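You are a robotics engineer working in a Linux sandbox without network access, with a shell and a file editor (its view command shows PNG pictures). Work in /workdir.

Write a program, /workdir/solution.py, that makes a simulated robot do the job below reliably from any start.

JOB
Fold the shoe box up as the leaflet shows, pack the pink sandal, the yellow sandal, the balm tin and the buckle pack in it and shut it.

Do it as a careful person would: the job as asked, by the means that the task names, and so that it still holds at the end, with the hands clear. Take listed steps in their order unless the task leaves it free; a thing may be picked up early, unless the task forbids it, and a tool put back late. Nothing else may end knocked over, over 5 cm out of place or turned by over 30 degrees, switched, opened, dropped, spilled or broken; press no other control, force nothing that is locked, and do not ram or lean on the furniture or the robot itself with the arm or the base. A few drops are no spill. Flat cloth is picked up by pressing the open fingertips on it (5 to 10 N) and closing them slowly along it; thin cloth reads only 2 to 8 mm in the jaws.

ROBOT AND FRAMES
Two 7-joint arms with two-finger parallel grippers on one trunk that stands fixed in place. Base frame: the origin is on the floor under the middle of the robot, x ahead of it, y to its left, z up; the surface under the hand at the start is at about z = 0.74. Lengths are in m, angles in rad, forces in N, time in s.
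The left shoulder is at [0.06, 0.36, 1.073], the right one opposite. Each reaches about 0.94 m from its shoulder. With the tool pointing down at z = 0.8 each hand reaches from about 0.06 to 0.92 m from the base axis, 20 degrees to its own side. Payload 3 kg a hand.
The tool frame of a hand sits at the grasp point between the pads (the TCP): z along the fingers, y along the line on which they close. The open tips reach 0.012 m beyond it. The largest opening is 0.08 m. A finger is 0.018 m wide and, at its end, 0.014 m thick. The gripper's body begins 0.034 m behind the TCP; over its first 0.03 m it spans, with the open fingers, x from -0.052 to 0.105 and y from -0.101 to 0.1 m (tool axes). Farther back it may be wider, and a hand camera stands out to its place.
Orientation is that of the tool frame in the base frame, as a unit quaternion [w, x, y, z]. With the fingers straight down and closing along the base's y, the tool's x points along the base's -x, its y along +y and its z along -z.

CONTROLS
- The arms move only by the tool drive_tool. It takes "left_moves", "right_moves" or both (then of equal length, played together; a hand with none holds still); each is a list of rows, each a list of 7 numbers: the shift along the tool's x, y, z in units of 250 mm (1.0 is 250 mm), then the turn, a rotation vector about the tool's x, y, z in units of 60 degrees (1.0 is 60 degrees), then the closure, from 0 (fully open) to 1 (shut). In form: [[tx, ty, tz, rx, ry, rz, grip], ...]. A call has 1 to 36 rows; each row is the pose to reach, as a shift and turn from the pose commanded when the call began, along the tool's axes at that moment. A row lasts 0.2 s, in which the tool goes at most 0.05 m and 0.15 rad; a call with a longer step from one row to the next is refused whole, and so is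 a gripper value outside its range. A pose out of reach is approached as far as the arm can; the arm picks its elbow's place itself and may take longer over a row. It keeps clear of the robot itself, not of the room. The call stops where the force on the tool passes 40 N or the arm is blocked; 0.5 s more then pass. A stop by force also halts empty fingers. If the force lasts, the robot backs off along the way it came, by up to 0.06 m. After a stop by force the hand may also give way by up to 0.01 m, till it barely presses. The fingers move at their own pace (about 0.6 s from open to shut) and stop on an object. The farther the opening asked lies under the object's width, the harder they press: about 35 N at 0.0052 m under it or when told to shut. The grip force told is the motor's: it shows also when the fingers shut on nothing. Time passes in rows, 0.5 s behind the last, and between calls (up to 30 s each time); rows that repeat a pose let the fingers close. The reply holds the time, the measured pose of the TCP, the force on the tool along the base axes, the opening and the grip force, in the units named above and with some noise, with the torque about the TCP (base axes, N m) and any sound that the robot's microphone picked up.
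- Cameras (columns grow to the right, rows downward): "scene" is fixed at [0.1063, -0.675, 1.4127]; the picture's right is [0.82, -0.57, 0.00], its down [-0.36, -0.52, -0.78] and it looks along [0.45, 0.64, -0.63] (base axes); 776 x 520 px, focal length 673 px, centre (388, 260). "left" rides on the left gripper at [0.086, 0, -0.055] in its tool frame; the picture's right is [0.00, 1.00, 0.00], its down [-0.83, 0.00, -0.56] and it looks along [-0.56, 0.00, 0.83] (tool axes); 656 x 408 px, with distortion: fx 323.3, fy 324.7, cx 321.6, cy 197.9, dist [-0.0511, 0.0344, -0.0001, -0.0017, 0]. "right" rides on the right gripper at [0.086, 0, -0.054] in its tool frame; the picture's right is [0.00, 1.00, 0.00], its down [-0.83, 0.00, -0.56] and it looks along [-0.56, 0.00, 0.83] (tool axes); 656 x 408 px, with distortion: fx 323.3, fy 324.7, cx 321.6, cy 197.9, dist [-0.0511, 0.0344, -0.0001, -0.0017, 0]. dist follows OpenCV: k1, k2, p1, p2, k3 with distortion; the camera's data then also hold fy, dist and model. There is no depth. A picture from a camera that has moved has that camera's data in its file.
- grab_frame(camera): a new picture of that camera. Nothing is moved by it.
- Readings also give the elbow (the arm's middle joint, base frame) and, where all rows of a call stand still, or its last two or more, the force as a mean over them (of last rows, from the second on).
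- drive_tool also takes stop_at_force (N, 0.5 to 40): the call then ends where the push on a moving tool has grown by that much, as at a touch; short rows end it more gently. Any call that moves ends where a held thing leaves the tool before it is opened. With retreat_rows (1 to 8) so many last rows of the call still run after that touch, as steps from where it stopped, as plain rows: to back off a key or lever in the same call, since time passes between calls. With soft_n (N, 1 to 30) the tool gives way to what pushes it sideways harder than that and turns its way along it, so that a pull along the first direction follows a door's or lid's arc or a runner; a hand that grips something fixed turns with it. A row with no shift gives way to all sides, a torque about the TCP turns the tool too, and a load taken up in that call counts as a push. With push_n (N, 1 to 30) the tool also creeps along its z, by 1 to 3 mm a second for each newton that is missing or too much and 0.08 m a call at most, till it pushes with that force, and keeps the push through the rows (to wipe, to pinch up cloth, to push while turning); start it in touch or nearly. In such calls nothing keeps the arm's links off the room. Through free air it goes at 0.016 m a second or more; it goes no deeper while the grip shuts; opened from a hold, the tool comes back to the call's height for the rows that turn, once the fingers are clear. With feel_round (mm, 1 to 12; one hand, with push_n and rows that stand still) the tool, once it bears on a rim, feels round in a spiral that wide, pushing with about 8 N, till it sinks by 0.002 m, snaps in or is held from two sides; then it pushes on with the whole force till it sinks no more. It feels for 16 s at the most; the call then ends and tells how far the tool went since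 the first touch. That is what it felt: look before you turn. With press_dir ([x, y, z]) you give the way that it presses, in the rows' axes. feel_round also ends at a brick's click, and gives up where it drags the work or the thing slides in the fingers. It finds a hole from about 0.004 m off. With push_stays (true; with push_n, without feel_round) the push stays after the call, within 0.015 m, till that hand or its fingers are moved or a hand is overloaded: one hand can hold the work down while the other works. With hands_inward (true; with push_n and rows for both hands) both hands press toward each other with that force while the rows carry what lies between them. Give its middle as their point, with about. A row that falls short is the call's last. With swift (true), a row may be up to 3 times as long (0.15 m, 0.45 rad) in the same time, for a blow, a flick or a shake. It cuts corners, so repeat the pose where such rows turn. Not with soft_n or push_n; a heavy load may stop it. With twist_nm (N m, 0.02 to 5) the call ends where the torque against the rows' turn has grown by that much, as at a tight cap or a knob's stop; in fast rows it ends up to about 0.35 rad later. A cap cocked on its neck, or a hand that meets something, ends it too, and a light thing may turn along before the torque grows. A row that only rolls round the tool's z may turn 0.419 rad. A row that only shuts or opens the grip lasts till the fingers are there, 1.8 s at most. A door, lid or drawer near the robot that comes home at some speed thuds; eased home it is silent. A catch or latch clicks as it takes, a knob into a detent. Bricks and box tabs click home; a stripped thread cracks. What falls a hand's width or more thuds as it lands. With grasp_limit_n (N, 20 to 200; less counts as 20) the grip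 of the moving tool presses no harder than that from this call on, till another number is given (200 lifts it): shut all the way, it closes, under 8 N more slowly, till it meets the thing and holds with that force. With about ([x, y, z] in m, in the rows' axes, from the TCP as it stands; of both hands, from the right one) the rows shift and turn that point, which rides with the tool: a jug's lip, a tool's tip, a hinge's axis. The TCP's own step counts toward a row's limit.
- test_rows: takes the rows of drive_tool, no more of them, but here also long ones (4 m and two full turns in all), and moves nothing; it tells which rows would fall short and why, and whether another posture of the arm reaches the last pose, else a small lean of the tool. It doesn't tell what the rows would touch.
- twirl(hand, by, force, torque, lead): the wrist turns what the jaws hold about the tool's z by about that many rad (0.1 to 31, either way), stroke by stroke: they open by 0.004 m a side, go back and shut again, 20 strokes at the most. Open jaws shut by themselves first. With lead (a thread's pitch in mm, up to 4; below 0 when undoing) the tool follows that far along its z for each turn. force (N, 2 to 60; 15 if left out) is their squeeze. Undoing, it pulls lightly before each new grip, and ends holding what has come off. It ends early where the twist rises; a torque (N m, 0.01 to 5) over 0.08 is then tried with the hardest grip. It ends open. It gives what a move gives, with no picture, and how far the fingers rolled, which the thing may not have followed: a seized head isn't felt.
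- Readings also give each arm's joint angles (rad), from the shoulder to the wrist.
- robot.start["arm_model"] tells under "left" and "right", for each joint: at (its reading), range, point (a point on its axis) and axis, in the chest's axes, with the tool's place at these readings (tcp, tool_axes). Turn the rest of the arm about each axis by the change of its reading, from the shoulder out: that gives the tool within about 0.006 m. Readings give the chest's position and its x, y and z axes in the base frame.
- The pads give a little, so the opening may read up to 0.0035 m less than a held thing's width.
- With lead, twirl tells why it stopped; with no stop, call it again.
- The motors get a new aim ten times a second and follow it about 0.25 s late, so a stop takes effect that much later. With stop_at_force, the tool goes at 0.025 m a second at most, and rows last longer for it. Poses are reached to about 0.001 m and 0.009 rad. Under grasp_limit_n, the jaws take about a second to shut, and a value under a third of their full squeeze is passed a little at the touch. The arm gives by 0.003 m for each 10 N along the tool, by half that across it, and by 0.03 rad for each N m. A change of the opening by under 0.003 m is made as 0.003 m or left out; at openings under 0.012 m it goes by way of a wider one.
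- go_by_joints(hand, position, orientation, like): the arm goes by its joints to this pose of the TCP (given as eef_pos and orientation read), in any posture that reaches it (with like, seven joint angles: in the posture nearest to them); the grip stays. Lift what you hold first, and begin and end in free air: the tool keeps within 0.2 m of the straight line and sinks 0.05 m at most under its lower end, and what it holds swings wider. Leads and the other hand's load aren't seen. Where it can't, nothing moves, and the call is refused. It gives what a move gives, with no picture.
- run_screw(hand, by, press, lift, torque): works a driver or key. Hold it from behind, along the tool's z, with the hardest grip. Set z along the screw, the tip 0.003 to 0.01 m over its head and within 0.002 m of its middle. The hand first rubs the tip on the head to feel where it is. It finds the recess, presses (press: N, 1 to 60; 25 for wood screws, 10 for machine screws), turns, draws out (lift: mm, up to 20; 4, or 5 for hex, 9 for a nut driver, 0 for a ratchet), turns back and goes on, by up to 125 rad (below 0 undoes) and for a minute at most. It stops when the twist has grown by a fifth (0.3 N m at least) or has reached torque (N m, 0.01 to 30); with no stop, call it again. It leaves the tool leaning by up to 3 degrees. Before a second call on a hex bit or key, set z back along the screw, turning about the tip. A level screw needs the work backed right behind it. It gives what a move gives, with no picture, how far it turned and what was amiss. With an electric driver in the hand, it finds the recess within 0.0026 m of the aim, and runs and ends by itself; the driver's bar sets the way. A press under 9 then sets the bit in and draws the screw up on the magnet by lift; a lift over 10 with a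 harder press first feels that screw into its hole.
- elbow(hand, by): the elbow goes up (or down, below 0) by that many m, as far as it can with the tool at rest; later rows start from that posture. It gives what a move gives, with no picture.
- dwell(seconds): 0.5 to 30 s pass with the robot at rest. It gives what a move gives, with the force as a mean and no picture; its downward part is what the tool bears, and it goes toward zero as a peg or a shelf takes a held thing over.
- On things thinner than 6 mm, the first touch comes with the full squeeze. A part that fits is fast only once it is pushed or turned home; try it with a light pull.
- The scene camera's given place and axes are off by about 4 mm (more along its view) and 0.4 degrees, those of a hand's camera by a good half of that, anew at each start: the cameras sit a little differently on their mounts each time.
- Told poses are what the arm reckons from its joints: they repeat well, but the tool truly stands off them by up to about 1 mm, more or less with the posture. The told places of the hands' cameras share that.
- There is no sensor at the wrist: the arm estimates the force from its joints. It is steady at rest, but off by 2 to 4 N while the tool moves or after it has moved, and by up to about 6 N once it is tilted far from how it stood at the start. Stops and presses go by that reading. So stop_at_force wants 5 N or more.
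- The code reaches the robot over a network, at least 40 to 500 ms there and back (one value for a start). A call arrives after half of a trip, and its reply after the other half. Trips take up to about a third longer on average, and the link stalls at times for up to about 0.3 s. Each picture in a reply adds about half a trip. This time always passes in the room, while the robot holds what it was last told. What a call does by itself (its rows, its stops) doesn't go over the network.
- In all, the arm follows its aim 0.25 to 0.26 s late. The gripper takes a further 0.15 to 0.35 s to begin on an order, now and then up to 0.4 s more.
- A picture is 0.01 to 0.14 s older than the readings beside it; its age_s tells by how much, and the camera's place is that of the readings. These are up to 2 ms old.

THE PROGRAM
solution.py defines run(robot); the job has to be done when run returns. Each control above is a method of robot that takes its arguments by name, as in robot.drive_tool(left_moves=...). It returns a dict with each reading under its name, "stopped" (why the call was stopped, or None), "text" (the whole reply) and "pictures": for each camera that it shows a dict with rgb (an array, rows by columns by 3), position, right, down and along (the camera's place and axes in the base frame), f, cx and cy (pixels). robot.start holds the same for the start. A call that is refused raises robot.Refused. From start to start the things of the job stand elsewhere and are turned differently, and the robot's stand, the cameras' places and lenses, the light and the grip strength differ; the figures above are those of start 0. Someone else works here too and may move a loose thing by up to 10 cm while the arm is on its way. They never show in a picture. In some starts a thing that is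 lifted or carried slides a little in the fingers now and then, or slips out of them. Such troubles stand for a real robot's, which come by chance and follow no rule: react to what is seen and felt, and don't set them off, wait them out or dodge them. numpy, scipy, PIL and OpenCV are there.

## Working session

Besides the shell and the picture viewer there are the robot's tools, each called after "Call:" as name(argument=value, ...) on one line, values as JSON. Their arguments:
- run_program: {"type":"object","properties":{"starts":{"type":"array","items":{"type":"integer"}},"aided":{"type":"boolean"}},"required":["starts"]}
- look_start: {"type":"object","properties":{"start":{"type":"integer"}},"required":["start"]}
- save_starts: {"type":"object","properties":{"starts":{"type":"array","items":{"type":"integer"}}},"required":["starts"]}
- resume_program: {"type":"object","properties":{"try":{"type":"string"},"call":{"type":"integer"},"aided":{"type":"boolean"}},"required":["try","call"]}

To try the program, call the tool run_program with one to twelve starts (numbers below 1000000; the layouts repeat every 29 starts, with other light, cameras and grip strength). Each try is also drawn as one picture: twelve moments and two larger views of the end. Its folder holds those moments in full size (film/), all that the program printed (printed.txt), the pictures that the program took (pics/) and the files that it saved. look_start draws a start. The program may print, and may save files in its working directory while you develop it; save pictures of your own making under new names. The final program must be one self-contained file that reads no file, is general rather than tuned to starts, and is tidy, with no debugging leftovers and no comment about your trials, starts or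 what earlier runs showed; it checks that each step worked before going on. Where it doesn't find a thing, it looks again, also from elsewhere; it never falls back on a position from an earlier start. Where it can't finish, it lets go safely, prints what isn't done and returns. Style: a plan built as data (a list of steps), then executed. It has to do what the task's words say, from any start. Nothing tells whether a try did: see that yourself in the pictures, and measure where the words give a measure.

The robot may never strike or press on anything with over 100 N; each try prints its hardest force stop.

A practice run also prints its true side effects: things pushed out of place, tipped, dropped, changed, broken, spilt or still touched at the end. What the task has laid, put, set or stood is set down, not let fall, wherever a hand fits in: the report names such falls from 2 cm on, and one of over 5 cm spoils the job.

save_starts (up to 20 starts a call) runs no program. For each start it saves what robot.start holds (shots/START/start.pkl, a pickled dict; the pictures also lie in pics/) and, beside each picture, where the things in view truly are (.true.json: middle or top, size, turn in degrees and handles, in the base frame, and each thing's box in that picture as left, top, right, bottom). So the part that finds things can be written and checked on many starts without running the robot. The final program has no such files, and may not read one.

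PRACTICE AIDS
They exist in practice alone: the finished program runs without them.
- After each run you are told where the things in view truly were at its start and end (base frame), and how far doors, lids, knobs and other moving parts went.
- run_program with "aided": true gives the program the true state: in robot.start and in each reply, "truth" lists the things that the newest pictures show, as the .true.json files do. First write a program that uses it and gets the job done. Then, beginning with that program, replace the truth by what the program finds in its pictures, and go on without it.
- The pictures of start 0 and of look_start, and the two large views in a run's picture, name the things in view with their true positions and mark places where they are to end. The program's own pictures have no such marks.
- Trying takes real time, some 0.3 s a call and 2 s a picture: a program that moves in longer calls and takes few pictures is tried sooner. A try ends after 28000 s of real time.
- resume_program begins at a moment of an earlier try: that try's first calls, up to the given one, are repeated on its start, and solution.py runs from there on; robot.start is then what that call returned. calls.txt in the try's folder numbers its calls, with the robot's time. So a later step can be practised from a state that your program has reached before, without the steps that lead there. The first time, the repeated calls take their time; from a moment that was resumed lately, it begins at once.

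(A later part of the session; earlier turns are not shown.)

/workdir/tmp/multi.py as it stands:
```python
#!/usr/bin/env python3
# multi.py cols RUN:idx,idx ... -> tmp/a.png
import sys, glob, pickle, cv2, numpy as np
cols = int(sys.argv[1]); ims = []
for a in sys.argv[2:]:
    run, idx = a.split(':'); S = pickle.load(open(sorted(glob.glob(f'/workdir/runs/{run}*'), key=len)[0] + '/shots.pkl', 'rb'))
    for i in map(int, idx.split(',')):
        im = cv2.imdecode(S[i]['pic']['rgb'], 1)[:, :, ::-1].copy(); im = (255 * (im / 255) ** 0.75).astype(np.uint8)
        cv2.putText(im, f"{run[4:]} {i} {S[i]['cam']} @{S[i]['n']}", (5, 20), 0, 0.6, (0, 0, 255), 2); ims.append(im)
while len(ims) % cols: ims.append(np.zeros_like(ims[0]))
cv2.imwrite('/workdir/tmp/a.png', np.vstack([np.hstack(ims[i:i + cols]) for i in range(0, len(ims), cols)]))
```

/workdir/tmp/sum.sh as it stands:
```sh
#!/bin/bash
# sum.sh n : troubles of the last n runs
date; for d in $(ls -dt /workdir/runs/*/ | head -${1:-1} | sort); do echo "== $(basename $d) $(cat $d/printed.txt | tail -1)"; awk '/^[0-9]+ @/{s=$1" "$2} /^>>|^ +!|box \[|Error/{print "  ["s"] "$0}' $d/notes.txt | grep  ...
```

Call:
run_program(starts=[104,112,113,114,115,116,117,118], aided=true)

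```text
start 104: the program ran to its end; ended at 1211 s after 588 calls; force stops 0; side effects: none; picture: runs/099_start104/film.png
truly, at the start (base frame, m): shoe box middle [0.469, 0.123, 0.741], turned -171.0 degrees; pink sandal middle [0.383, 0.381, 0.76], turned -36.0 degrees; shoe box inside top [0.469, 0.121, 0.743], turned -171.0 degrees; yellow sandal middle [0.474, -0.382, 0.76], turned 139.0 degrees; balm tin middle [0.674, 0.36, 0.75], turned 174.0 degrees; buckle pack middle [0.422, -0.237, 0.751], turned -165.0 degrees; shoe box front wall middle [0.453, 0.228, 0.741], turned to -0.0 degrees (shut 90.0, open 0.0); shoe box wall top middle [0.449, 0.256, 0.741], turned to -0.0 degrees (shut 90.0, open 0.0); shoe box inner wall middle [0.445, 0.283, 0.741], turned to -0.0 degrees (shut 90.0, open 0.0); shoe box left front ear middle [0.582, 0.249, 0.741], turned to -0.0 degrees (shut 90.0, open 0.0); shoe box right front ear middle [0.323, 0.21, 0.741], turned to -0.0 degrees (shut 90.0, open 0.0); shoe box left side middle [0.599, 0.142, 0.741], turned to 0.0 degrees (shut 90.0, open 0.0); box leaflet middle [0.755, 0.003, 0.873], turned -85.0 degrees; shoe box right side middle [0.339, 0.103, 0.741], turned to 0.0 degrees (shut 90.0, open 0.0); shoe box left lid wing middle [0.62, -0.067, 0.741], turned to 0.0 degrees (shut 90.0, open 0.0); shoe box lid flap middle [0.514, -0.178, 0.741], turned to 0.0 degrees (shut 90.0, open 0.0)
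truly, at the end (base frame, m): shoe box wall top middle [0.44, 0.155, 0.791], turned to 82.4 degrees (shut 90.0, open 0.0); shoe box front wall middle [0.44, 0.159, 0.766], turned to 89.5 degrees (shut 90.0, open 0.0); shoe box inner wall middle [0.44, 0.152, 0.767], turned to 96.7 degrees (shut 90.0, open 0.0); shoe box lid flap middle [0.439, 0.147, 0.766], turned to 85.6 degrees (shut 90.0, open 0.0); shoe box lid middle [0.437, 0.07, 0.788], turned to 94.1 degrees (shut 90.0, open 0.0); shoe box right lid wing middle [0.338, 0.076, 0.769], turned to 99.0 degrees (shut 90.0, open 0.0); shoe box left lid wing middle [0.536, 0.069, 0.769], turned to 99.0 degrees (shut 90.0, open 0.0); shoe box right side middle [0.331, 0.081, 0.766], turned to 91.4 degrees (shut 90.0, open 0.0); shoe box left side middle [0.543, 0.073, 0.766], turned to 91.3 degrees (shut 90.0, open 0.0); shoe box back wall middle [0.434, -0.006, 0.766], turned to 87.6 degrees (shut 90.0, open 0.0); box leaflet middle [0.755, 0.003, 0.873], turned -85.0 degrees; guide pin middle [0.567, -0.565, 0.782], turned -90.0 degrees
truly, parts that move: shoe box front wall turns from 90 (shut) to 0 (open) degrees: -0 at the start, -0 to 90.6 on the way, 89.5 at the end; shoe box wall top turns from 90 (shut) to 0 (open) degrees: -0 at the start, -0.1 to 89.1 on the way, 82.4 at the end; shoe box inner wall turns from 90 (shut) to 0 (open) degrees: -0 at the start, -0 to 110.8 on the way, 96.7 at the end; shoe box left front ear turns from 90 (shut) to 0 (open) degrees: -0 at the start, -53.8 to 145.1 on the way, 89.6 at the end; shoe box right front ear turns from 90 (shut) to 0 (open) degrees: -0 at the start, -66.7 to 145.1 on the way, 89.6 at the end; shoe box left side turns from 90 (shut) to 0 (open)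 degrees: 0 at the start, 0 to 155.1 on the way, 91.3 at the end; shoe box right side turns from 90 (shut) to 0 (open) degrees: 0 at the start, 0 to 158.7 on the way, 91.4 at the end; shoe box left lid wing turns from 90 (shut) to 0 (open) degrees: 0 at the start, 0 to 165.9 on the way, 99 at the end
END in step 26, 1 troubles, 1307s real

start 112: the program ran to its end; ended at 1213 s after 606 calls; force stops 0; side effects: none; picture: runs/099_start112/film.png
truly, at the start (base frame, m): shoe box middle [0.461, 0.002, 0.741], turned -165.0 degrees; pink sandal middle [0.465, 0.371, 0.76], turned 157.0 degrees; shoe box inside top [0.462, 0.0, 0.743], turned -165.0 degrees; yellow sandal middle [0.465, -0.405, 0.76], turned 47.0 degrees; balm tin middle [0.572, 0.229, 0.75], turned 165.0 degrees; buckle pack middle [0.607, -0.365, 0.751], turned 103.0 degrees; shoe box left front ear middle [0.559, 0.141, 0.741], turned to -0.0 degrees (shut 90.0, open 0.0); shoe box left lid wing middle [0.634, -0.169, 0.741], turned to 0.0 degrees (shut 90.0, open 0.0); shoe box lid flap middle [0.542, -0.291, 0.741], turned to 0.0 degrees (shut 90.0, open 0.0); shoe box lid middle [0.516, -0.198, 0.741], turned to 0.0 degrees (shut 90.0, open 0.0); box leaflet middle [0.821, 0.039, 0.873], turned -96.0 degrees; shoe box left side middle [0.588, 0.037, 0.741], turned to 0.0 degrees (shut 90.0, open 0.0); shoe box left back ear middle [0.616, -0.065, 0.741], turned to 0.0 degrees (shut 90.0, open 0.0); shoe box back wall middle [0.49, -0.1, 0.741], turned to -0.0 degrees (shut 90.0, open 0.0); shoe box inner wall middle [0.419, 0.158, 0.741], turned to -0.0 degrees (shut 90.0, open 0.0); shoe box wall top middle [0.426, 0.131, 0.741], turned to -0.0 degrees (shut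 90.0, open 0.0)
truly, at the end (base frame, m): shoe box middle [0.532, 0.154, 0.741], turned 169.0 degrees; pink sandal middle [0.595, 0.139, 0.763], turned 80.0 degrees; shoe box inside top [0.531, 0.152, 0.743], turned 169.0 degrees; yellow sandal middle [0.466, 0.153, 0.763], turned 83.0 degrees; balm tin middle [0.528, 0.129, 0.753], turned 92.0 degrees; buckle pack middle [0.537, 0.184, 0.754], turned 79.0 degrees; shoe box lid flap middle [0.478, -0.132, 0.792], turned to 47.8 degrees (shut 90.0, open 0.0); shoe box wall top middle [0.546, 0.231, 0.791], turned to 84.3 degrees (shut 90.0, open 0.0); shoe box front wall middle [0.547, 0.235, 0.766], turned to 89.5 degrees (shut 90.0, open 0.0); shoe box inner wall middle [0.545, 0.228, 0.767], turned to 94.8 degrees (shut 90.0, open 0.0); shoe box lid middle [0.494, -0.048, 0.76], turned to 6.1 degrees (shut 90.0, open 0.0); shoe box left lid wing middle [0.591, -0.066, 0.779], turned to 98.4 degrees (shut 90.0, open 0.0); shoe box right lid wing middle [0.396, -0.029, 0.779], turned to 98.0 degrees (shut 90.0, open 0.0); shoe box right front ear middle [0.471, 0.245, 0.765], turned to 89.6 degrees (shut 90.0, open 0.0); shoe box left front ear middle [0.621, 0.217, 0.765], turned to 89.6 degrees (shut 90.0, open 0.0); shoe box right side middle [0.428, 0.174, 0.766], turned to 91.6 degrees (shut 90.0, open 0.0)
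truly, parts that move: shoe box left front ear turns from 90 (shut) to 0 (open) degrees: -0 at the start, -53.3 to 145.6 on the way, 89.6 at the end; shoe box left lid wing turns from 90 (shut) to 0 (open) degrees: 0 at the start, 0 to 164.9 on the way, 98.4 at the end; shoe box lid flap turns from 90 (shut) to 0 (open) degrees: 0 at the start, 0 to 93.5 on the way, 47.8 at the end; shoe box lid turns from 90 (shut) to 0 (open) degrees: 0 at the start, -0.2 to 23.5 on the way, 6.1 at the end; shoe box left side turns from 90 (shut) to 0 (open) degrees: 0 at the start, 0 to 155 on the way, 91.3 at the end; shoe box left back ear turns from 90 (shut) to 0 (open) degrees: 0 at the start, -53.6 to 149.9 on the way, 87.8 at the end; shoe box back wall turns from 90 (shut) to 0 (open) degrees: -0 at the start, -11.1 to 43.3 on the way, 4.8 at the end; shoe box inner wall turns from 90 (shut) to 0 (open) degrees: -0 at the start, -0 to 110.3 on the way, 94.8 at the end
FAILED in step 26, 8 troubles, 1278s real

start 113: the program ran to its end; ended at 1259 s after 582 calls; force stops 1, the hardest at 40 N; side effects: none; picture: runs/099_start113/film.png
truly, at the start (base frame, m): shoe box middle [0.516, -0.081, 0.741], turned 153.0 degrees; pink sandal middle [0.754, 0.349, 0.76], turned -157.0 degrees; shoe box inside top [0.516, -0.082, 0.743], turned 153.0 degrees; yellow sandal middle [0.561, -0.477, 0.76], turned -147.0 degrees; balm tin middle [0.721, 0.181, 0.75], turned -39.0 degrees; buckle pack middle [0.648, -0.329, 0.751], turned -112.0 degrees; shoe box lid middle [0.423, -0.266, 0.741], turned to -0.0 degrees (shut 90.0, open 0.0); shoe box left lid wing middle [0.53, -0.323, 0.741], turned to 0.0 degrees (shut 90.0, open 0.0); shoe box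 lid flap middle [0.38, -0.352, 0.741], turned to 0.0 degrees (shut 90.0, open 0.0); shoe box back wall middle [0.469, -0.176, 0.741], turned to -0.0 degrees (shut 90.0, open 0.0); shoe box left back ear middle [0.586, -0.234, 0.741], turned to 0.0 degrees (shut 90.0, open 0.0); shoe box right lid wing middle [0.314, -0.214, 0.741], turned to 0.0 degrees (shut 90.0, open 0.0); shoe box right front ear middle [0.448, 0.074, 0.741], turned to -0.0 degrees (shut 90.0, open 0.0); shoe box inner wall middle [0.589, 0.063, 0.741], turned to -0.0 degrees (shut 90.0, open 0.0); shoe box wall top middle [0.577, 0.039, 0.741], turned to -0.0 degrees (shut 90.0, open 0.0); shoe box front wall middle [0.564, 0.014, 0.741], turned to -0.0 degrees (shut 90.0, open 0.0)
truly, at the end (base frame, m): shoe box middle [0.557, 0.077, 0.741], turned -178.0 degrees; shoe box wall top middle [0.553, 0.155, 0.791], turned to 86.0 degrees (shut 90.0, open 0.0); shoe box front wall middle [0.553, 0.159, 0.766], turned to 89.4 degrees (shut 90.0, open 0.0); shoe box inner wall middle [0.553, 0.151, 0.767], turned to 93.2 degrees (shut 90.0, open 0.0); shoe box lid middle [0.557, 0.07, 0.787], turned to 94.9 degrees (shut 90.0, open 0.0); shoe box left lid wing middle [0.656, 0.076, 0.768], turned to 99.1 degrees (shut 90.0, open 0.0); shoe box left side middle [0.663, 0.081, 0.766], turned to 89.9 degrees (shut 90.0, open 0.0); shoe box right lid wing middle [0.456, 0.068, 0.768], turned to 93.7 degrees (shut 90.0, open 0.0); shoe box right side middle [0.451, 0.072, 0.766], turned to 91.5 degrees (shut 90.0, open 0.0); shoe box back wall middle [0.56, -0.006, 0.766], turned to 87.6 degrees (shut 90.0, open 0.0); box leaflet middle [0.888, -0.019, 0.873], turned -94.0 degrees
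truly, parts that move: shoe box lid turns from 90 (shut) to 0 (open) degrees: -0 at the start, -0.3 to 94.9 on the way, 94.9 at the end; shoe box left lid wing turns from 90 (shut) to 0 (open) degrees: 0 at the start, 0 to 166 on the way, 99.1 at the end; shoe box lid flap turns from 90 (shut) to 0 (open) degrees: 0 at the start, 0 to 109.9 on the way, 84.9 at the end; shoe box back wall turns from 90 (shut) to 0 (open) degrees: -0 at the start, -7.6 to 90.5 on the way, 87.6 at the end; shoe box left back ear turns from 90 (shut) to 0 (open) degrees: 0 at the start, -41 to 151.2 on the way, 89.4 at the end; shoe box right lid wing turns from 90 (shut) to 0 (open) degrees: 0 at the start, 0 to 163.5 on the way, 93.7 at the end; shoe box right front ear turns from 90 (shut) to 0 (open) degrees: -0 at the start, -70.9 to 146.6 on the way, 89.6 at the end; shoe box inner wall turns from 90 (shut) to 0 (open) degrees: -0 at the start, -0 to 109.5 on the way, 93.2 at the end
END in step 26, 2 troubles, 1367s real

start 114: the program ran to its end; ended at 1343 s after 578 calls; force stops 0; side effects: none; picture: runs/099_start114/film.png
truly, at the start (base frame, m): shoe box middle [0.646, 0.015, 0.741], turned 143.0 degrees; pink sandal middle [0.52, 0.363, 0.76], turned 106.0 degrees; shoe box inside top [0.645, 0.013, 0.743], turned 143.0 degrees; yellow sandal middle [0.549, -0.391, 0.76], turned -172.0 degrees; balm tin middle [0.659, 0.323, 0.75], turned -150.0 degrees; buckle pack middle [0.847, -0.217, 0.751], turned 47.0 degrees; shoe box lid middle [0.521, -0.151, 0.741], turned to -0.0 degrees (shut 90.0, open 0.0); shoe box lid flap middle [0.463, -0.228, 0.741], turned to 0.0 degrees (shut 90.0, open 0.0); shoe box left lid wing middle [0.616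, -0.226, 0.741], turned to 0.0 degrees (shut 90.0, open 0.0); shoe box back wall middle [0.582, -0.07, 0.741], turned to -0.0 degrees (shut 90.0, open 0.0); shoe box right lid wing middle [0.423, -0.081, 0.741], turned to 0.0 degrees (shut 90.0, open 0.0); shoe box left back ear middle [0.687, -0.149, 0.741], turned to 0.0 degrees (shut 90.0, open 0.0); shoe box right back ear middle [0.478, 0.009, 0.741], turned to 0.0 degrees (shut 90.0, open 0.0); shoe box left side middle [0.751, -0.065, 0.741], turned to 0.0 degrees (shut 90.0, open 0.0); shoe box right side middle [0.542, 0.094, 0.741], turned to 0.0 degrees (shut 90.0, open 0.0); shoe box right front ear middle [0.606, 0.179, 0.741], turned to -0.0 degrees (shut 90.0, open 0.0)
truly, at the end (base frame, m): shoe box middle [0.652, 0.082, 0.741], turned -179.0 degrees; shoe box wall top middle [0.65, 0.161, 0.791], turned to 82.7 degrees (shut 90.0, open 0.0); shoe box front wall middle [0.65, 0.164, 0.766], turned to 89.5 degrees (shut 90.0, open 0.0); shoe box inner wall middle [0.65, 0.157, 0.767], turned to 96.5 degrees (shut 90.0, open 0.0); shoe box lid middle [0.652, 0.075, 0.787], turned to 94.8 degrees (shut 90.0, open 0.0); shoe box left lid wing middle [0.751, 0.08, 0.768], turned to 98.6 degrees (shut 90.0, open 0.0); shoe box right lid wing middle [0.553, 0.076, 0.768], turned to 98.9 degrees (shut 90.0, open 0.0); shoe box left side middle [0.759, 0.085, 0.766], turned to 89.9 degrees (shut 90.0, open 0.0); shoe box right side middle [0.546, 0.08, 0.766], turned to 91.5 degrees (shut 90.0, open 0.0); shoe box back wall middle [0.654, 0.0, 0.766], turned to 87.6 degrees (shut 90.0, open 0.0); box leaflet middle [0.967, 0.101, 0.873], turned -77.0 degrees
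truly, parts that move: shoe box lid turns from 90 (shut) to 0 (open) degrees: -0 at the start, -0.4 to 94.8 on the way, 94.8 at the end; shoe box lid flap turns from 90 (shut) to 0 (open) degrees: 0 at the start, 0 to 104.6 on the way, 84.9 at the end; shoe box left lid wing turns from 90 (shut) to 0 (open) degrees: 0 at the start, 0 to 166 on the way, 98.6 at the end; shoe box back wall turns from 90 (shut) to 0 (open) degrees: -0 at the start, -6.1 to 90.5 on the way, 87.6 at the end; shoe box right lid wing turns from 90 (shut) to 0 (open) degrees: 0 at the start, 0 to 166.2 on the way, 98.9 at the end; shoe box left back ear turns from 90 (shut) to 0 (open) degrees: 0 at the start, -31.3 to 148.3 on the way, 89.4 at the end; shoe box right back ear turns from 90 (shut) to 0 (open) degrees: 0 at the start, -62.3 to 152.1 on the way, 89.5 at the end; shoe box left side turns from 90 (shut) to 0 (open) degrees: 0 at the start, 0 to 149 on the way, 89.9 at the end
END in step 26, 2 troubles, 1448s real

start 115: the program ran to its end; ended at 1232 s after 560 calls; force stops 0; side effects: none; picture: runs/099_start115/film.png
truly, at the start (base frame, m): shoe box middle [0.478, 0.096, 0.741], turned 154.0 degrees; pink sandal middle [0.556, 0.397, 0.76], turned 15.0 degrees; shoe box inside top [0.477, 0.095, 0.743], turned 154.0 degrees; yellow sandal middle [0.399, -0.361, 0.76], turned -99.0 degrees; balm tin middle [0.416, 0.346, 0.75], turned -73.0 degrees; buckle pack middle [0.704, -0.319, 0.751], turned 120.0 degrees; shoe box left lid wing middle [0.496, -0.146, 0.741], turned to 0.0 degrees (shut 90.0, open 0.0); shoe box left back ear middle [0.55, -0.056, 0.741], turned to 0.0 degrees (shut 90.0, open 0.0); shoe box lid middle [0.388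, -0.091, 0.741], turned to -0.0 degrees (shut 90.0, open 0.0); shoe box lid flap middle [0.347, -0.178, 0.741], turned to 0.0 degrees (shut 90.0, open 0.0); shoe box back wall middle [0.432, 0.0, 0.741], turned to -0.0 degrees (shut 90.0, open 0.0); shoe box left side middle [0.596, 0.04, 0.741], turned to 0.0 degrees (shut 90.0, open 0.0); shoe box front wall middle [0.524, 0.192, 0.741], turned to -0.0 degrees (shut 90.0, open 0.0); shoe box wall top middle [0.536, 0.217, 0.741], turned to -0.0 degrees (shut 90.0, open 0.0); shoe box right front ear middle [0.406, 0.25, 0.741], turned to -0.0 degrees (shut 90.0, open 0.0); shoe box inner wall middle [0.547, 0.242, 0.741], turned to -0.0 degrees (shut 90.0, open 0.0)
truly, at the end (base frame, m): shoe box wall top middle [0.51, 0.159, 0.791], turned to 86.8 degrees (shut 90.0, open 0.0); shoe box front wall middle [0.51, 0.162, 0.766], turned to 89.4 degrees (shut 90.0, open 0.0); shoe box inner wall middle [0.51, 0.155, 0.767], turned to 92.4 degrees (shut 90.0, open 0.0); shoe box lid flap middle [0.51, 0.151, 0.764], turned to 84.9 degrees (shut 90.0, open 0.0); shoe box lid middle [0.509, 0.074, 0.787], turned to 94.8 degrees (shut 90.0, open 0.0); shoe box left lid wing middle [0.608, 0.075, 0.768], turned to 97.9 degrees (shut 90.0, open 0.0); shoe box right lid wing middle [0.41, 0.077, 0.768], turned to 98.3 degrees (shut 90.0, open 0.0); shoe box left side middle [0.615, 0.079, 0.766], turned to 91.3 degrees (shut 90.0, open 0.0); shoe box right side middle [0.403, 0.082, 0.766], turned to 91.5 degrees (shut 90.0, open 0.0); shoe box back wall middle [0.508, -0.002, 0.766], turned to 87.6 degrees (shut 90.0, open 0.0); lock pin middle [0.489, -0.565, 0.774], turned -90.0 degrees; lock pin middle [0.535, -0.565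, 0.774], turned -90.0 degrees; pouring bush middle [0.443, -0.565, 0.779], turned -90.0 degrees; guide pin middle [0.577, -0.565, 0.782], turned -90.0 degrees; box leaflet middle [0.856, -0.011, 0.873], turned -92.0 degrees; guide pin middle [0.617, -0.565, 0.782], turned -90.0 degrees
truly, parts that move: shoe box left lid wing turns from 90 (shut) to 0 (open) degrees: 0 at the start, 0 to 163.9 on the way, 97.9 at the end; shoe box left back ear turns from 90 (shut) to 0 (open) degrees: 0 at the start, -49.9 to 152.9 on the way, 89.5 at the end; shoe box lid turns from 90 (shut) to 0 (open) degrees: -0 at the start, -0.6 to 94.8 on the way, 94.8 at the end; shoe box lid flap turns from 90 (shut) to 0 (open) degrees: 0 at the start, 0 to 107.9 on the way, 84.9 at the end; shoe box back wall turns from 90 (shut) to 0 (open) degrees: -0 at the start, -6.7 to 90.6 on the way, 87.6 at the end; shoe box left side turns from 90 (shut) to 0 (open) degrees: 0 at the start, 0 to 153.9 on the way, 91.3 at the end; shoe box front wall turns from 90 (shut) to 0 (open) degrees: -0 at the start, -0 to 90.5 on the way, 89.4 at the end; shoe box wall top turns from 90 (shut) to 0 (open) degrees: -0 at the start, -0.1 to 98.4 on the way, 86.8 at the end
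END in step 26, 0 troubles, 1299s real

start 116: the program ran to its end; ended at 1213 s after 585 calls; force stops 0; side effects: none; picture: runs/099_start116/film.png
truly, at the start (base frame, m): shoe box middle [0.447, 0.064, 0.741], turned 169.0 degrees; pink sandal middle [0.397, 0.386, 0.76], turned -42.0 degrees; shoe box inside top [0.446, 0.062, 0.743], turned 169.0 degrees; yellow sandal middle [0.722, -0.261, 0.76], turned -149.0 degrees; balm tin middle [0.563, 0.371, 0.75], turned 171.0 degrees; buckle pack middle [0.401, -0.319, 0.751], turned -111.0 degrees; shoe box inner wall middle [0.479, 0.222, 0.741], turned to -0.0 degrees (shut 90.0, open 0.0); shoe box left front ear middle [0.596, 0.143, 0.741], turned to -0.0 degrees (shut 90.0, open 0.0); shoe box wall top middle [0.473, 0.196, 0.741], turned to -0.0 degrees (shut 90.0, open 0.0); box leaflet middle [0.723, 0.062, 0.873], turned -89.0 degrees; shoe box front wall middle [0.468, 0.168, 0.741], turned to -0.0 degrees (shut 90.0, open 0.0); shoe box left lid wing middle [0.523, -0.166, 0.741], turned to 0.0 degrees (shut 90.0, open 0.0); shoe box left side middle [0.575, 0.038, 0.741], turned to 0.0 degrees (shut 90.0, open 0.0); shoe box left back ear middle [0.554, -0.065, 0.741], turned to 0.0 degrees (shut 90.0, open 0.0); shoe box lid middle [0.406, -0.139, 0.741], turned to 0.0 degrees (shut 90.0, open 0.0); shoe box lid flap middle [0.386, -0.234, 0.741], turned to 0.0 degrees (shut 90.0, open 0.0)
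truly, at the end (base frame, m): shoe box wall top middle [0.419, 0.157, 0.791], turned to 86.6 degrees (shut 90.0, open 0.0); shoe box front wall middle [0.419, 0.161, 0.766], turned to 89.4 degrees (shut 90.0, open 0.0); shoe box inner wall middle [0.419, 0.154, 0.767], turned to 92.6 degrees (shut 90.0, open 0.0); shoe box lid flap middle [0.419, 0.149, 0.765], turned to 85.3 degrees (shut 90.0, open 0.0); shoe box lid middle [0.421, 0.072, 0.788], turned to 94.5 degrees (shut 90.0, open 0.0); shoe box left lid wing middle [0.52, 0.077, 0.769], turned to 98.5 degrees (shut 90.0, open 0.0); shoe box right lid wing middle [0.322, 0.072, 0.769], turned to 99.8 degrees (shut 90.0, open 0.0); shoe box left side middle [0.527, 0.082, 0.766], turned to 91.4 degrees (shut 90.0, open 0.0); shoe box right side middle [0.315, 0.076, 0.766], turned to 91.5 degrees (shut 90.0, open 0.0); shoe box back wall middle [0.423, -0.004, 0.766], turned to 87.6 degrees (shut 90.0, open 0.0); lock pin middle [0.439, -0.515, 0.774], turned -90.0 degrees; lock pin middle [0.485, -0.515, 0.774], turned -90.0 degrees; pouring bush middle [0.393, -0.515, 0.779], turned -90.0 degrees; box leaflet middle [0.723, 0.062, 0.873], turned -89.0 degrees; air vent middle [0.353, -0.515, 0.776], turned -90.0 degrees; guide pin middle [0.527, -0.515, 0.782], turned -90.0 degrees
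truly, parts that move: shoe box inner wall turns from 90 (shut) to 0 (open) degrees: -0 at the start, -0 to 109.1 on the way, 92.6 at the end; shoe box left front ear turns from 90 (shut) to 0 (open) degrees: -0 at the start, -58 to 145.6 on the way, 89.6 at the end; shoe box wall top turns from 90 (shut) to 0 (open) degrees: -0 at the start, -0.1 to 97.9 on the way, 86.6 at the end; shoe box front wall turns from 90 (shut) to 0 (open) degrees: -0 at the start, -0 to 90.5 on the way, 89.4 at the end; shoe box left lid wing turns from 90 (shut) to 0 (open) degrees: 0 at the start, 0 to 165.8 on the way, 98.5 at the end; shoe box left side turns from 90 (shut) to 0 (open) degrees: 0 at the start, 0 to 156.3 on the way, 91.4 at the end; shoe box left back ear turns from 90 (shut) to 0 (open) degrees: 0 at the start, -58.4 to 152.3 on the way, 89.5 at the end; shoe box lid turns from 90 (shut) to 0 (open) degrees: 0 at the start, -0.7 to 94.5 on the way, 94.5 at the end
END in step 26, 0 troubles, 1297s real

start 117: the program ran to its end; ended at 1110 s after 562 calls; force stops 1, the hardest at 40 N; side effects: none; picture: runs/099_start117/film.png
truly, at the start (base frame, m): shoe box middle [0.512, -0.037, 0.741], turned -174.0 degrees; pink sandal middle [0.478, 0.28, 0.76], turned -18.0 degrees; shoe box inside top [0.512, -0.039, 0.743], turned -174.0 degrees; yellow sandal middle [0.479, -0.457, 0.76], turned 86.0 degrees; balm tin middle [0.698, 0.232, 0.75], turned 132.0 degrees; buckle pack middle [0.725, -0.34, 0.751], turned 82.0 degrees; shoe box left lid wing middle [0.653, -0.234, 0.741], turned to 0.0 degrees (shut 90.0, open 0.0); shoe box lid flap middle [0.542, -0.339, 0.741], turned to 0.0 degrees (shut 90.0, open 0.0); shoe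 box lid middle [0.532, -0.243, 0.741], turned to 0.0 degrees (shut 90.0, open 0.0); shoe box left back ear middle [0.653, -0.129, 0.741], turned to 0.0 degrees (shut 90.0, open 0.0); shoe box back wall middle [0.522, -0.143, 0.741], turned to -0.0 degrees (shut 90.0, open 0.0); shoe box right lid wing middle [0.412, -0.258, 0.741], turned to 0.0 degrees (shut 90.0, open 0.0); shoe box inner wall middle [0.496, 0.124, 0.741], turned to -0.0 degrees (shut 90.0, open 0.0); shoe box wall top middle [0.499, 0.097, 0.741], turned to -0.0 degrees (shut 90.0, open 0.0); shoe box left front ear middle [0.632, 0.083, 0.741], turned to -0.0 degrees (shut 90.0, open 0.0); shoe box front wall middle [0.501, 0.069, 0.741], turned to -0.0 degrees (shut 90.0, open 0.0)
truly, at the end (base frame, m): shoe box wall top middle [0.501, 0.149, 0.791], turned to 81.2 degrees (shut 90.0, open 0.0); shoe box front wall middle [0.501, 0.153, 0.766], turned to 89.5 degrees (shut 90.0, open 0.0); shoe box inner wall middle [0.501, 0.145, 0.767], turned to 97.9 degrees (shut 90.0, open 0.0); shoe box lid flap middle [0.501, 0.141, 0.766], turned to 85.8 degrees (shut 90.0, open 0.0); shoe box lid middle [0.499, 0.064, 0.789], turned to 93.9 degrees (shut 90.0, open 0.0); shoe box left lid wing middle [0.598, 0.064, 0.77], turned to 99.4 degrees (shut 90.0, open 0.0); shoe box right lid wing middle [0.399, 0.068, 0.77], turned to 97.1 degrees (shut 90.0, open 0.0); shoe box left side middle [0.606, 0.068, 0.766], turned to 89.9 degrees (shut 90.0, open 0.0); shoe box right side middle [0.393, 0.073, 0.766], turned to 91.5 degrees (shut 90.0, open 0.0); shoe box back wall middle [0.497, -0.012, 0.766], turned to 87.5 degrees (shut 90.0, open 0.0); box leaflet middle [0.859, -0.059, 0.873], turned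 -94.0 degrees
truly, parts that move: shoe box left lid wing turns from 90 (shut) to 0 (open) degrees: 0 at the start, 0 to 166.8 on the way, 99.4 at the end; shoe box lid flap turns from 90 (shut) to 0 (open) degrees: 0 at the start, 0 to 107.2 on the way, 85.8 at the end; shoe box lid turns from 90 (shut) to 0 (open) degrees: 0 at the start, -0.2 to 93.9 on the way, 93.9 at the end; shoe box left back ear turns from 90 (shut) to 0 (open) degrees: 0 at the start, -48.6 to 151.4 on the way, 89.4 at the end; shoe box back wall turns from 90 (shut) to 0 (open) degrees: -0 at the start, -5.7 to 90.5 on the way, 87.5 at the end; shoe box right lid wing turns from 90 (shut) to 0 (open) degrees: 0 at the start, 0 to 162.8 on the way, 97.1 at the end; shoe box inner wall turns from 90 (shut) to 0 (open) degrees: -0 at the start, -0 to 109.6 on the way, 97.9 at the end; shoe box wall top turns from 90 (shut) to 0 (open) degrees: -0 at the start, -0.1 to 98.1 on the way, 81.2 at the end
END in step 26, 1 troubles, 1207s real

start 118: the program ran to its end; ended at 1079 s after 551 calls; force stops 1, the hardest at 40 N; side effects: none; picture: runs/099_start118/film.png
truly, at the start (base frame, m): shoe box middle [0.572, -0.012, 0.741], turned 173.0 degrees; pink sandal middle [0.549, 0.382, 0.76], turned -152.0 degrees; shoe box inside top [0.571, -0.014, 0.743], turned 173.0 degrees; yellow sandal middle [0.466, -0.42, 0.76], turned -12.0 degrees; balm tin middle [0.464, 0.259, 0.75], turned -119.0 degrees; buckle pack middle [0.705, -0.372, 0.751], turned 122.0 degrees; shoe box lid middle [0.546, -0.218, 0.741], turned to 0.0 degrees (shut 90.0, open 0.0); shoe box lid flap middle [0.533, -0.314, 0.741], turned to 0.0 degrees (shut 90.0, open 0.0);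 shoe box right front ear middle [0.455, 0.111, 0.741], turned to -0.0 degrees (shut 90.0, open 0.0); shoe box inner wall middle [0.592, 0.148, 0.741], turned to -0.0 degrees (shut 90.0, open 0.0); shoe box wall top middle [0.588, 0.121, 0.741], turned to -0.0 degrees (shut 90.0, open 0.0); shoe box right lid wing middle [0.425, -0.206, 0.741], turned to 0.0 degrees (shut 90.0, open 0.0); shoe box left lid wing middle [0.665, -0.236, 0.741], turned to 0.0 degrees (shut 90.0, open 0.0); shoe box front wall middle [0.585, 0.093, 0.741], turned to -0.0 degrees (shut 90.0, open 0.0); shoe box back wall middle [0.558, -0.118, 0.741], turned to -0.0 degrees (shut 90.0, open 0.0); shoe box right back ear middle [0.428, -0.101, 0.741], turned to 0.0 degrees (shut 90.0, open 0.0)
truly, at the end (base frame, m): shoe box wall top middle [0.533, 0.157, 0.791], turned to 86.3 degrees (shut 90.0, open 0.0); shoe box front wall middle [0.533, 0.16, 0.766], turned to 89.4 degrees (shut 90.0, open 0.0); shoe box inner wall middle [0.533, 0.153, 0.767], turned to 92.8 degrees (shut 90.0, open 0.0); shoe box lid flap middle [0.533, 0.148, 0.764], turned to 85.1 degrees (shut 90.0, open 0.0); shoe box lid middle [0.531, 0.071, 0.787], turned to 94.7 degrees (shut 90.0, open 0.0); shoe box right lid wing middle [0.432, 0.076, 0.769], turned to 98.6 degrees (shut 90.0, open 0.0); shoe box left lid wing middle [0.63, 0.071, 0.769], turned to 98.2 degrees (shut 90.0, open 0.0); shoe box right side middle [0.425, 0.081, 0.766], turned to 91.5 degrees (shut 90.0, open 0.0); shoe box left side middle [0.638, 0.075, 0.766], turned to 89.9 degrees (shut 90.0, open 0.0); shoe box back wall middle [0.529, -0.005, 0.766], turned to 87.6 degrees (shut 90.0, open 0.0); box leaflet middle [0.904, -0.103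, 0.873], turned -88.0 degrees
truly, parts that move: shoe box lid turns from 90 (shut) to 0 (open) degrees: 0 at the start, -0.4 to 94.7 on the way, 94.7 at the end; shoe box lid flap turns from 90 (shut) to 0 (open) degrees: 0 at the start, 0 to 108.5 on the way, 85.1 at the end; shoe box right front ear turns from 90 (shut) to 0 (open) degrees: -0 at the start, -68.5 to 146.6 on the way, 89.6 at the end; shoe box inner wall turns from 90 (shut) to 0 (open) degrees: -0 at the start, -0 to 110.3 on the way, 92.8 at the end; shoe box wall top turns from 90 (shut) to 0 (open) degrees: -0 at the start, -0.1 to 97.5 on the way, 86.3 at the end; shoe box right lid wing turns from 90 (shut) to 0 (open) degrees: 0 at the start, 0 to 165.4 on the way, 98.6 at the end; shoe box left lid wing turns from 90 (shut) to 0 (open) degrees: 0 at the start, 0 to 164.8 on the way, 98.2 at the end; shoe box front wall turns from 90 (shut) to 0 (open) degrees: -0 at the start, -0 to 90.5 on the way, 89.4 at the end
END in step 26, 0 troubles, 1183s real
```

```bash
cd /workdir && tmp/sum.sh 8 190 24; sed -n '/^18 @/,$p' runs/099_start112/notes.txt | cut -c1-220
```

```text
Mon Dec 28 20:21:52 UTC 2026
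== 099_start104 END in step 26, 1 troubles, 1307s real
  [0 @0]    box [468.4 121.9   8.4] work [432.  80.   0.] edge 248 margin 14
  [22 @478]    ! 489 set_down:1619 stopped in row 6 (right hand): the held thing left the tool; the commanded pose is now the measured one
  [22 @478] >> pack the yellow sandal: the yellow sandal has slipped out of the jaws
== 099_start112 FAILED in step 26, 8 troubles, 1278s real
  [0 @0]    box [461.3   1.2  15.3] work [498.  80.   0.] edge 298 margin 21
  [12 @254]    ! 298 press_home:1321 stopped in row 8 (left hand): the held thing left the tool; the commanded pose is now the measured one
  [22 @481]    ! 492 set_down:1619 stopped in row 20 (right hand): the held thing left the tool; the commanded pose is now the measured one
  [22 @481] >> pack the yellow sandal: the yellow sandal has slipped out of the jaws
  [22 @481] >> pack the yellow sandal: the yellow sandal has met something on its way down
  [26 @588] >> shut the lid: the back wall lies flat
  [26 @588] >> shut the lid: the back wall lies flat
  [26 @588] >> shut the lid: the back wall lies flat
  [26 @588] >> shut the lid: the back wall lies flat
  [26 @588] >> shut the lid: the back wall lies flat
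  [26 @588] >> shut the lid: the back wall lies flat
== 099_start113 END in step 26, 2 troubles, 1367s real
  [0 @0]    box [516.9 -81.  -26.7] work [534.  80.   0.] edge 350 margin 14
  [12 @217]    ! 243 lock_tabs:1328 stopped in row 2 (left hand): the held thing left the tool; the commanded pose is now the measured one
  [18 @360] >> prise up the flap: the flap stays flat
  [23 @493]    ! 498 part_sandals:1720 stopped in row 10 (left hand): the force on the tool passed its limit at 40 N (the readings are from after the stop); the commanded pose is now the me
  [24 @507] >> pack the balm tin: the balm tin is not in the jaws
== 099_start114 END in step 26, 2 troubles, 1448s real
  [0 @0]    box [645.7  13.9 -37.1] work [632.  80.   2.] edge 448 margin 12
  [1 @10] >> make room for folding: the balm tin is not in the jaws
  [12 @225]    ! 251 lock_tabs:1328 stopped in row 2 (left hand): the held thing left the tool; the commanded pose is now the measured one
  [18 @367] >> prise up the flap: the flap stays flat
== 099_start115 END in step 26, 0 troubles, 1299s real
  [0 @0]    box [477.6  96.1 -25.6] work [498.  80.   0.] edge 298 margin 30
  [12 @242]    ! 268 lock_tabs:1328 stopped in row 2 (left hand): the held thing left the tool; the commanded pose is now the measured one
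== 099_start116 END in step 26, 0 troubles, 1297s real
  [0 @0]    box [447.1  63.8 -11.5] work [420.  80.   0.] edge 248 margin 2
== 099_start117 END in step 26, 1 troubles, 1207s real
  [0 @0]    box [511.7 -38.2   5.5] work [490.  80.   0.] edge 298 margin 22
  [1 @10] >> make room for folding: the pink sandal is not in the jaws
  [3 @60]    ! 70 lift_edge:1137 stopped in row 12 (right hand): the force on the tool passed its limit at 40 N (the readings are from after the stop); the commanded pose is now the m
== 099_start118 END in step 26, 0 troubles, 1183s real
  [0 @0]    box [572.4 -12.4  -7.3] work [532.  80.   0.] edge 348 margin 14
  [12 @229]    ! 255 lock_tabs:1328 stopped in row 2 (left hand): the held thing left the tool; the commanded pose is now the measured one
  [12 @229]    ! 256 lock_tabs:1328 stopped in row 2 (left hand): the held thing left the tool; the commanded pose is now the measured one
  [23 @477]    ! 489 part_sandals:1720 stopped in row 8 (left hand): the force on the tool passed its limit at 40 N (the readings are from after the stop); the commanded pose is now the mea
18 @401 796s prise up the flap
   407 look57 d[-0.8 -0.3] 0.1 err [-0.8 -1.2] -0.2
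   425 look58 d[ 1.1 -1.7] 0.2 err [ 0.4 -1. ] -0.0 fla=7(7)
   432 look59 d[-0.2  0.3] -0.0 err [ 0.2 -1.6] -0.0 fla=17(16)
19 @434 866s fold the flap
   436 look60 d[ 0.1 -0.1] 0.0 err [ 0.3 -0.8] -0.0
   444 look61 d[-0.7 -1.4] 0.0 err [-0.4 -1.2] 0.0 fla=52(51)
20 @446 890s raise the back wall and the lid
   448 look62 d[0.3 0.4] -0.1 err [-0.1 -0.8] -0.0
   463 look63 d[-1.1 -0.7] -0.0 err [-0.2 -0.5] -0.1 bw=40(43) lid=3(9) fbe=93 nbe=93
21 @463 940s pack the pink sandal
   465 look64 d[ 0.1 -0.2] 0.0 err [-0.1 -0.7] -0.0
22 @481 972s pack the yellow sandal
   483 look68 d[-0.1  0.3] 0.1 err [-0.2 -0.4] 0.1
   ! 492 set_down:1619 heard: thud
   ! 492 set_down:1619 stopped in row 20 (right hand): the held thing left the tool; the commanded pose is now the measured one
>> pack the yellow sandal: the yellow sandal has slipped out of the jaws
   499 look72 d[-0.1 -0.5] -0.0 err [-0.3 -0.8] 0.0
>> pack the yellow sandal: the yellow sandal has met something on its way down
   528 look81 d[34.2 73. ] -9.9 err [ 1.  -0.7] 0.1 bw=15 lid=-7(6) fw=103(98)
23 @543 1099s make room between the sandals
   545 look85 d[-0.7  2.5] -0.4 err [-0.3 -0.4] -0.2 lid=-7(6)
   551 look86 d[-0.8  0.5] -0.2 err [-1.  -0.9] -0.4 lid=-7(6)
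24 @555 1126s pack the balm tin
   557 look87 d[-1.2 -0. ] -0.2 err [-0.3 -0.6] 0.4 lid=-7(6)
25 @571 1155s pack the buckle pack
   573 look91 d[-1.4 -0.5] 0.1 err [-0.7 -0.9] 0.5 bw=15(5) lid=-7(6)
26 @588 1192s shut the lid
   590 look95 d[ 0.1 -0.1] -0.1 err [-0.6 -0.9] 0.4 lid=-7(6)
>> shut the lid: the back wall lies flat
   593 look96 d[-0.1  0. ] -0.0 err [-0.7 -0.9] 0.4 lid=-7(6)
>> shut the lid: the back wall lies flat
   596 look97 d[-0.  0.] 0.0 err [-0.7 -0.8] 0.4 lid=-7(6)
>> shut the lid: the back wall lies flat
   599 look98 d[0. 0.] 0.1 err [-0.6 -0.8] 0.5 lid=-7(6)
>> shut the lid: the back wall lies flat
   602 look99 d[-0. -0.] -0.1 err [-0.6 -0.8] 0.5 lid=-7(6)
>> shut the lid: the back wall lies flat
   605 look100 d[0. 0.] 0.0 err [-0.6 -0.8] 0.5 lid=-7(6)
>> shut the lid: the back wall lies flat
FAILED
```

View /workdir/runs/099_start112/film.png

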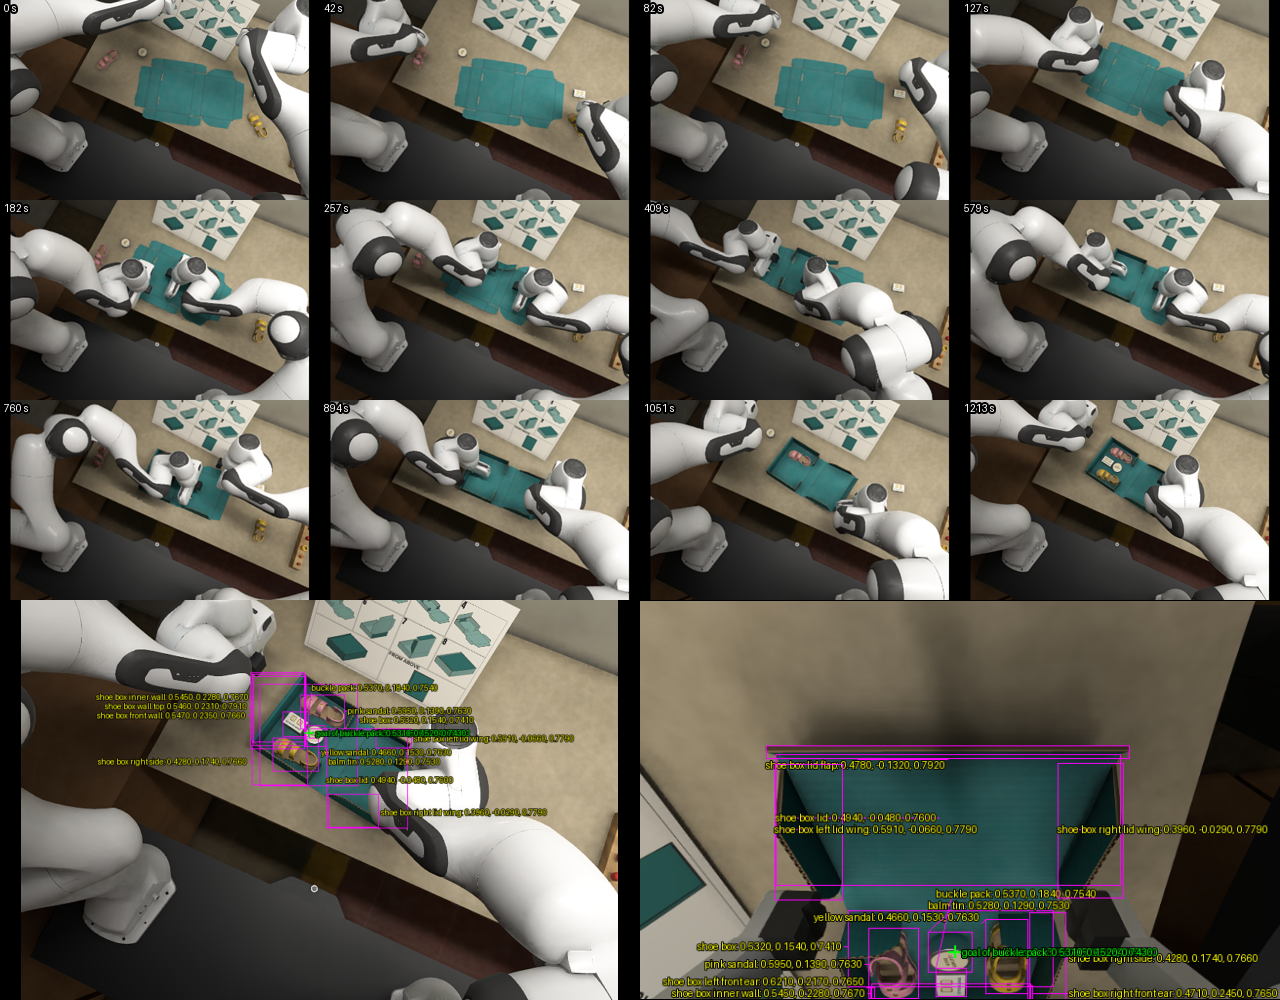

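```bash
cd /workdir && cat tmp/seg.sh; awk '$1>=483 && $1<=530 || /^#/ || /^   !/' runs/099_start112/log.txt | sed -n '/^483 /,/^530 /p' | sed 's/ | q.*//' | cut -c1-190; tmp/multi.py 3 099_start112:69,70,71,72,73,74,75,76,77,78,79,80 && python3 -c "
import cv2; im=cv2.imread('tmp/a.png'); cv2.imwrite('tmp/a.png', cv2.resize(im,None,fx=0.75,fy=0.75,interpolation=cv2.INTER_AREA))"
```

```text
#!/bin/bash
# seg.sh RUN from to : log lines of calls from..to
awk -v a=$2 -v b=$3 '/^[0-9]+ /{n=$1} n>=a && n<=b && !/^#    !/ && !/ pic /' /workdir/runs/$1*/log.txt | cut -c1-${4:-170}
483 pic 68 left
#    483 look68 d[-0.1  0.3] 0.1 err [-0.2 -0.4] 0.1
484 980s locate:1576 | l [0.9 159.3 219.1] F[0.5 -0.8 -0.8] g78.3 | r [-51.6 -500.1 199.3] F[-0.2 0.3 1.4] g78.6
485 pic 69 right
486 982s pick:1592 | l [1. 159.5 219.2] F[0.1 -1.3 -1.3] g78.3 | r [-51.3 -499.7 119.9] F[-1.3 -0.8 0.9] g78.6
487 pic 70 right
488 985s pick:1600 | l [1.1 159.2 219.2] F[0.2 -1.4 -1.2] g78.3 | r [-50.8 -501.3 55.6] F[-0.4 0.2 0.6] g68.4
489 988s pick:1601 | l [0.9 159.3 219.2] F[-0. -1.2 -1.1] g78.3 | r [-51.2 -501.9 20. ] F[-0.7 -0.1 0.1] g68.4
490 989s pick:1603 | l [1. 159.3 219.2] F[0.1 -1.2 -1.1] g78.3 | r [-51. -501.9 20. ] F[-0.4 0. 0.2] g38.4
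491 991s put_in_box:1696 | l [0.4 269.7 217.4] F[1. -2.1 -1.1] g78.3 | r [-51. -501.8 20. ] F[-0.4 0.1 0.2] g37.8
492 996s set_down:1619 | l [0.5 269.7 217.4] F[1.2 -0.7 -1.4] g78.3 | r [-48.5 -243.5 232.2] F[0.1 1.4 1.7] g18.6
   ! heard: thud
#    ! 492 set_down:1619 heard: thud
   ! stopped in row 20 (right hand): the held thing left the tool; the commanded pose is now the measured one
#    ! 492 set_down:1619 stopped in row 20 (right hand): the held thing left the tool; the commanded pose is now the measured one
# >> pack the yellow sandal: the yellow sandal has slipped out of the jaws
493 997s withdraw:958 | l [0.5 269.5 217.4] F[1.2 -0.8 -1.4] g78.3 | r [-48.5 -243.7 232.1] F[0. 1.4 1.5] g34.8
494 999s withdraw:964 | l [0.5 159. 217.5] F[-0. -0.5 -0.2] g78.3 | r [-0.2 -280.3 216.3] F[-1.4 0.6 1.2] g80.1
495 1000s lies_in_box:1685 | l [0.5 159.3 217.5] F[-0. -0.5 -0.1] g78.3 | r [-0.3 -280.1 216.5] F[-1.4 0.6 0.8] g80.1
496 1003s lies_in_box:1686 | l [-25.2 0.3 216.6] F[-0.2 -0.2 -1.4] g78.3 | r [-0.3 -280.1 216.5] F[-1.1 0.6 1. ] g80.1
497 pic 71 left
498 1007s put_in_box:1693 | l [-0.1 160.4 216.5] F[1. -0.6 -0.2] g78.3 | r [-0.3 -280. 216.5] F[-1.6 0.1 0.7] g80.1
499 pic 72 left
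#    499 look72 d[-0.1 -0.5] -0.0 err [-0.3 -0.8] 0.0
500 1012s locate:1576 | l [0. 160.9 216.4] F[-0.4 -0.1 -0.8] g78.3 | r [-50.5 -499.6 200. ] F[-0.7 -0.3 0.6] g80.1
501 pic 73 right
502 1014s survey_views:894 | l [0.5 160.6 339.7] F[1.2 -1.3 -1.6] g78.3 | r [-49.9 -498.9 339.2] F[-0.8 1.6 1.3] g80.1
503 1018s survey_views:894 | l [-49.4 73.1 420.1] F[0.3 -1.9 -1.5] g78.3 | r [-50.7 -226.4 419.2] F[-0.4 -0.2 0. ] g80.1
504 pic 74 left
505 pic 75 right
506 1021s survey_views:894 | l [58.6 303. 379.8] F[0.1 -1. -1.6] g78.3 | r [58.4 -457. 379.1] F[-0.4 0.2 0.2] g80.1
507 pic 76 left
508 pic 77 right
509 1026s locate:1576 | l [58.3 303.5 379.7] F[0.4 0.3 -1.4] g78.3 | r [-53.7 -275.6 199.3] F[-0.4 0.7 -0.3] g80.1
510 pic 78 right
511 1028s pick:1592 | l [58.5 303.4 379.7] F[0.6 0.1 -1.8] g78.3 | r [-53.2 -275.7 119.4] F[-2. -1.4 1. ] g79.8
512 pic 79 right
513 1030s pick:1600 | l [58.3 303.4 379.8] F[1. 0.7 -2. ] g78.3 | r [-50.7 -276.3 54.5] F[-1.4 -0.4 1.7] g67.8
514 1032s pick:1601 | l [58.5 303.3 379.7] F[1. 0.7 -2.2] g78.3 | r [-50.7 -276.8 19.7] F[-1.6 -0.6 1.7] g67.8
515 1034s pick:1603 | l [58.5 303.4 379.7] F[1.1 0.7 -2.2] g78.3 | r [-50.7 -276.7 19.4] F[-1.4 -0.1 0.8] g38.4
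516 1037s put_in_box:1696 | l [-1.2 269.8 217.6] F[1.3 -0.2 -0.9] g78.3 | r [-50.6 -276.7 19.3] F[-1.5 0.5 0.3] g38.4
517 1044s set_down:1619 | l [-1.3 269.9 217.8] F[1.7 -0.9 -2.2] g78.3 | r [-46.9 -0.7 65. ] F[-3.6 -2. 19.9] g37.8
518 1045s set_down:1621 | l [-1.2 269.9 217.7] F[1.3 -0.8 -1.9] g78.3 | r [-47. -2.1 64.2] F[-1.6 -0.3 2. ] g37.8
# >> pack the yellow sandal: the yellow sandal has met something on its way down
519 1051s withdraw:953 | l [-1.2 269.8 217.7] F[1.2 -0.5 -0.4] g78.3 | r [-52.3 -277.5 57.6] F[-0.9 0.3 0.4] g37.8
520 1053s withdraw:954 | l [-1.1 269.9 217.6] F[1.2 -0.6 -0.6] g78.3 | r [-53.1 -277.9 22.4] F[-1.5 0.2 0.9] g37.5
521 1054s withdraw:958 | l [-1.1 269.9 217.6] F[1.1 -0.6 -0.5] g78.3 | r [-53.1 -278. 22.4] F[-1.4 -0.1 0.7] g53.4
522 1056s withdraw:960 | l [-0.9 269.9 217.5] F[1. -0.4 -0.7] g78.3 | r [-52.8 -275.6 221.2] F[-0.6 0.2 0. ] g53.4
523 1059s withdraw:964 | l [0. 159.6 217.2] F[0.4 -0.6 -1.8] g78.3 | r [0.2 -280.5 218. ] F[-1.3 0. 0.6] g80.1
524 1060s lies_in_box:1685 | l [0.1 159.8 217.2] F[0.6 -0.7 -1.8] g78.3 | r [0.2 -280.5 218.1] F[-1.2 0. 0.8] g80.1
525 1063s lies_in_box:1686 | l [-24.3 0.4 215.9] F[-2.2 0.2 -1.7] g78.3 | r [0.3 -280.5 218. ] F[-0.2 -1. 0. ] g80.1
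526 pic 80 left
527 1067s put_in_box:1693 | l [-0.4 160. 219.3] F[0.3 -1.6 -0.9] g78.3 | r [0.2 -280.4 218.1] F[-0.6 0.4 0.9] g80.1
528 pic 81 left
#    528 look81 d[34.2 73. ] -9.9 err [ 1.  -0.7] 0.1 bw=15 lid=-7(6) fw=103(98)
529 1071s locate:1576 | l [-48.8 79.7 219.3] F[0.7 -1.1 -0.9] g78.3 | r [-25. -357.7 199.9] F[-1.4 -0.9 0.4] g80.1
530 pic 82 rightbash: tmp/multi.py: Permission denied
```

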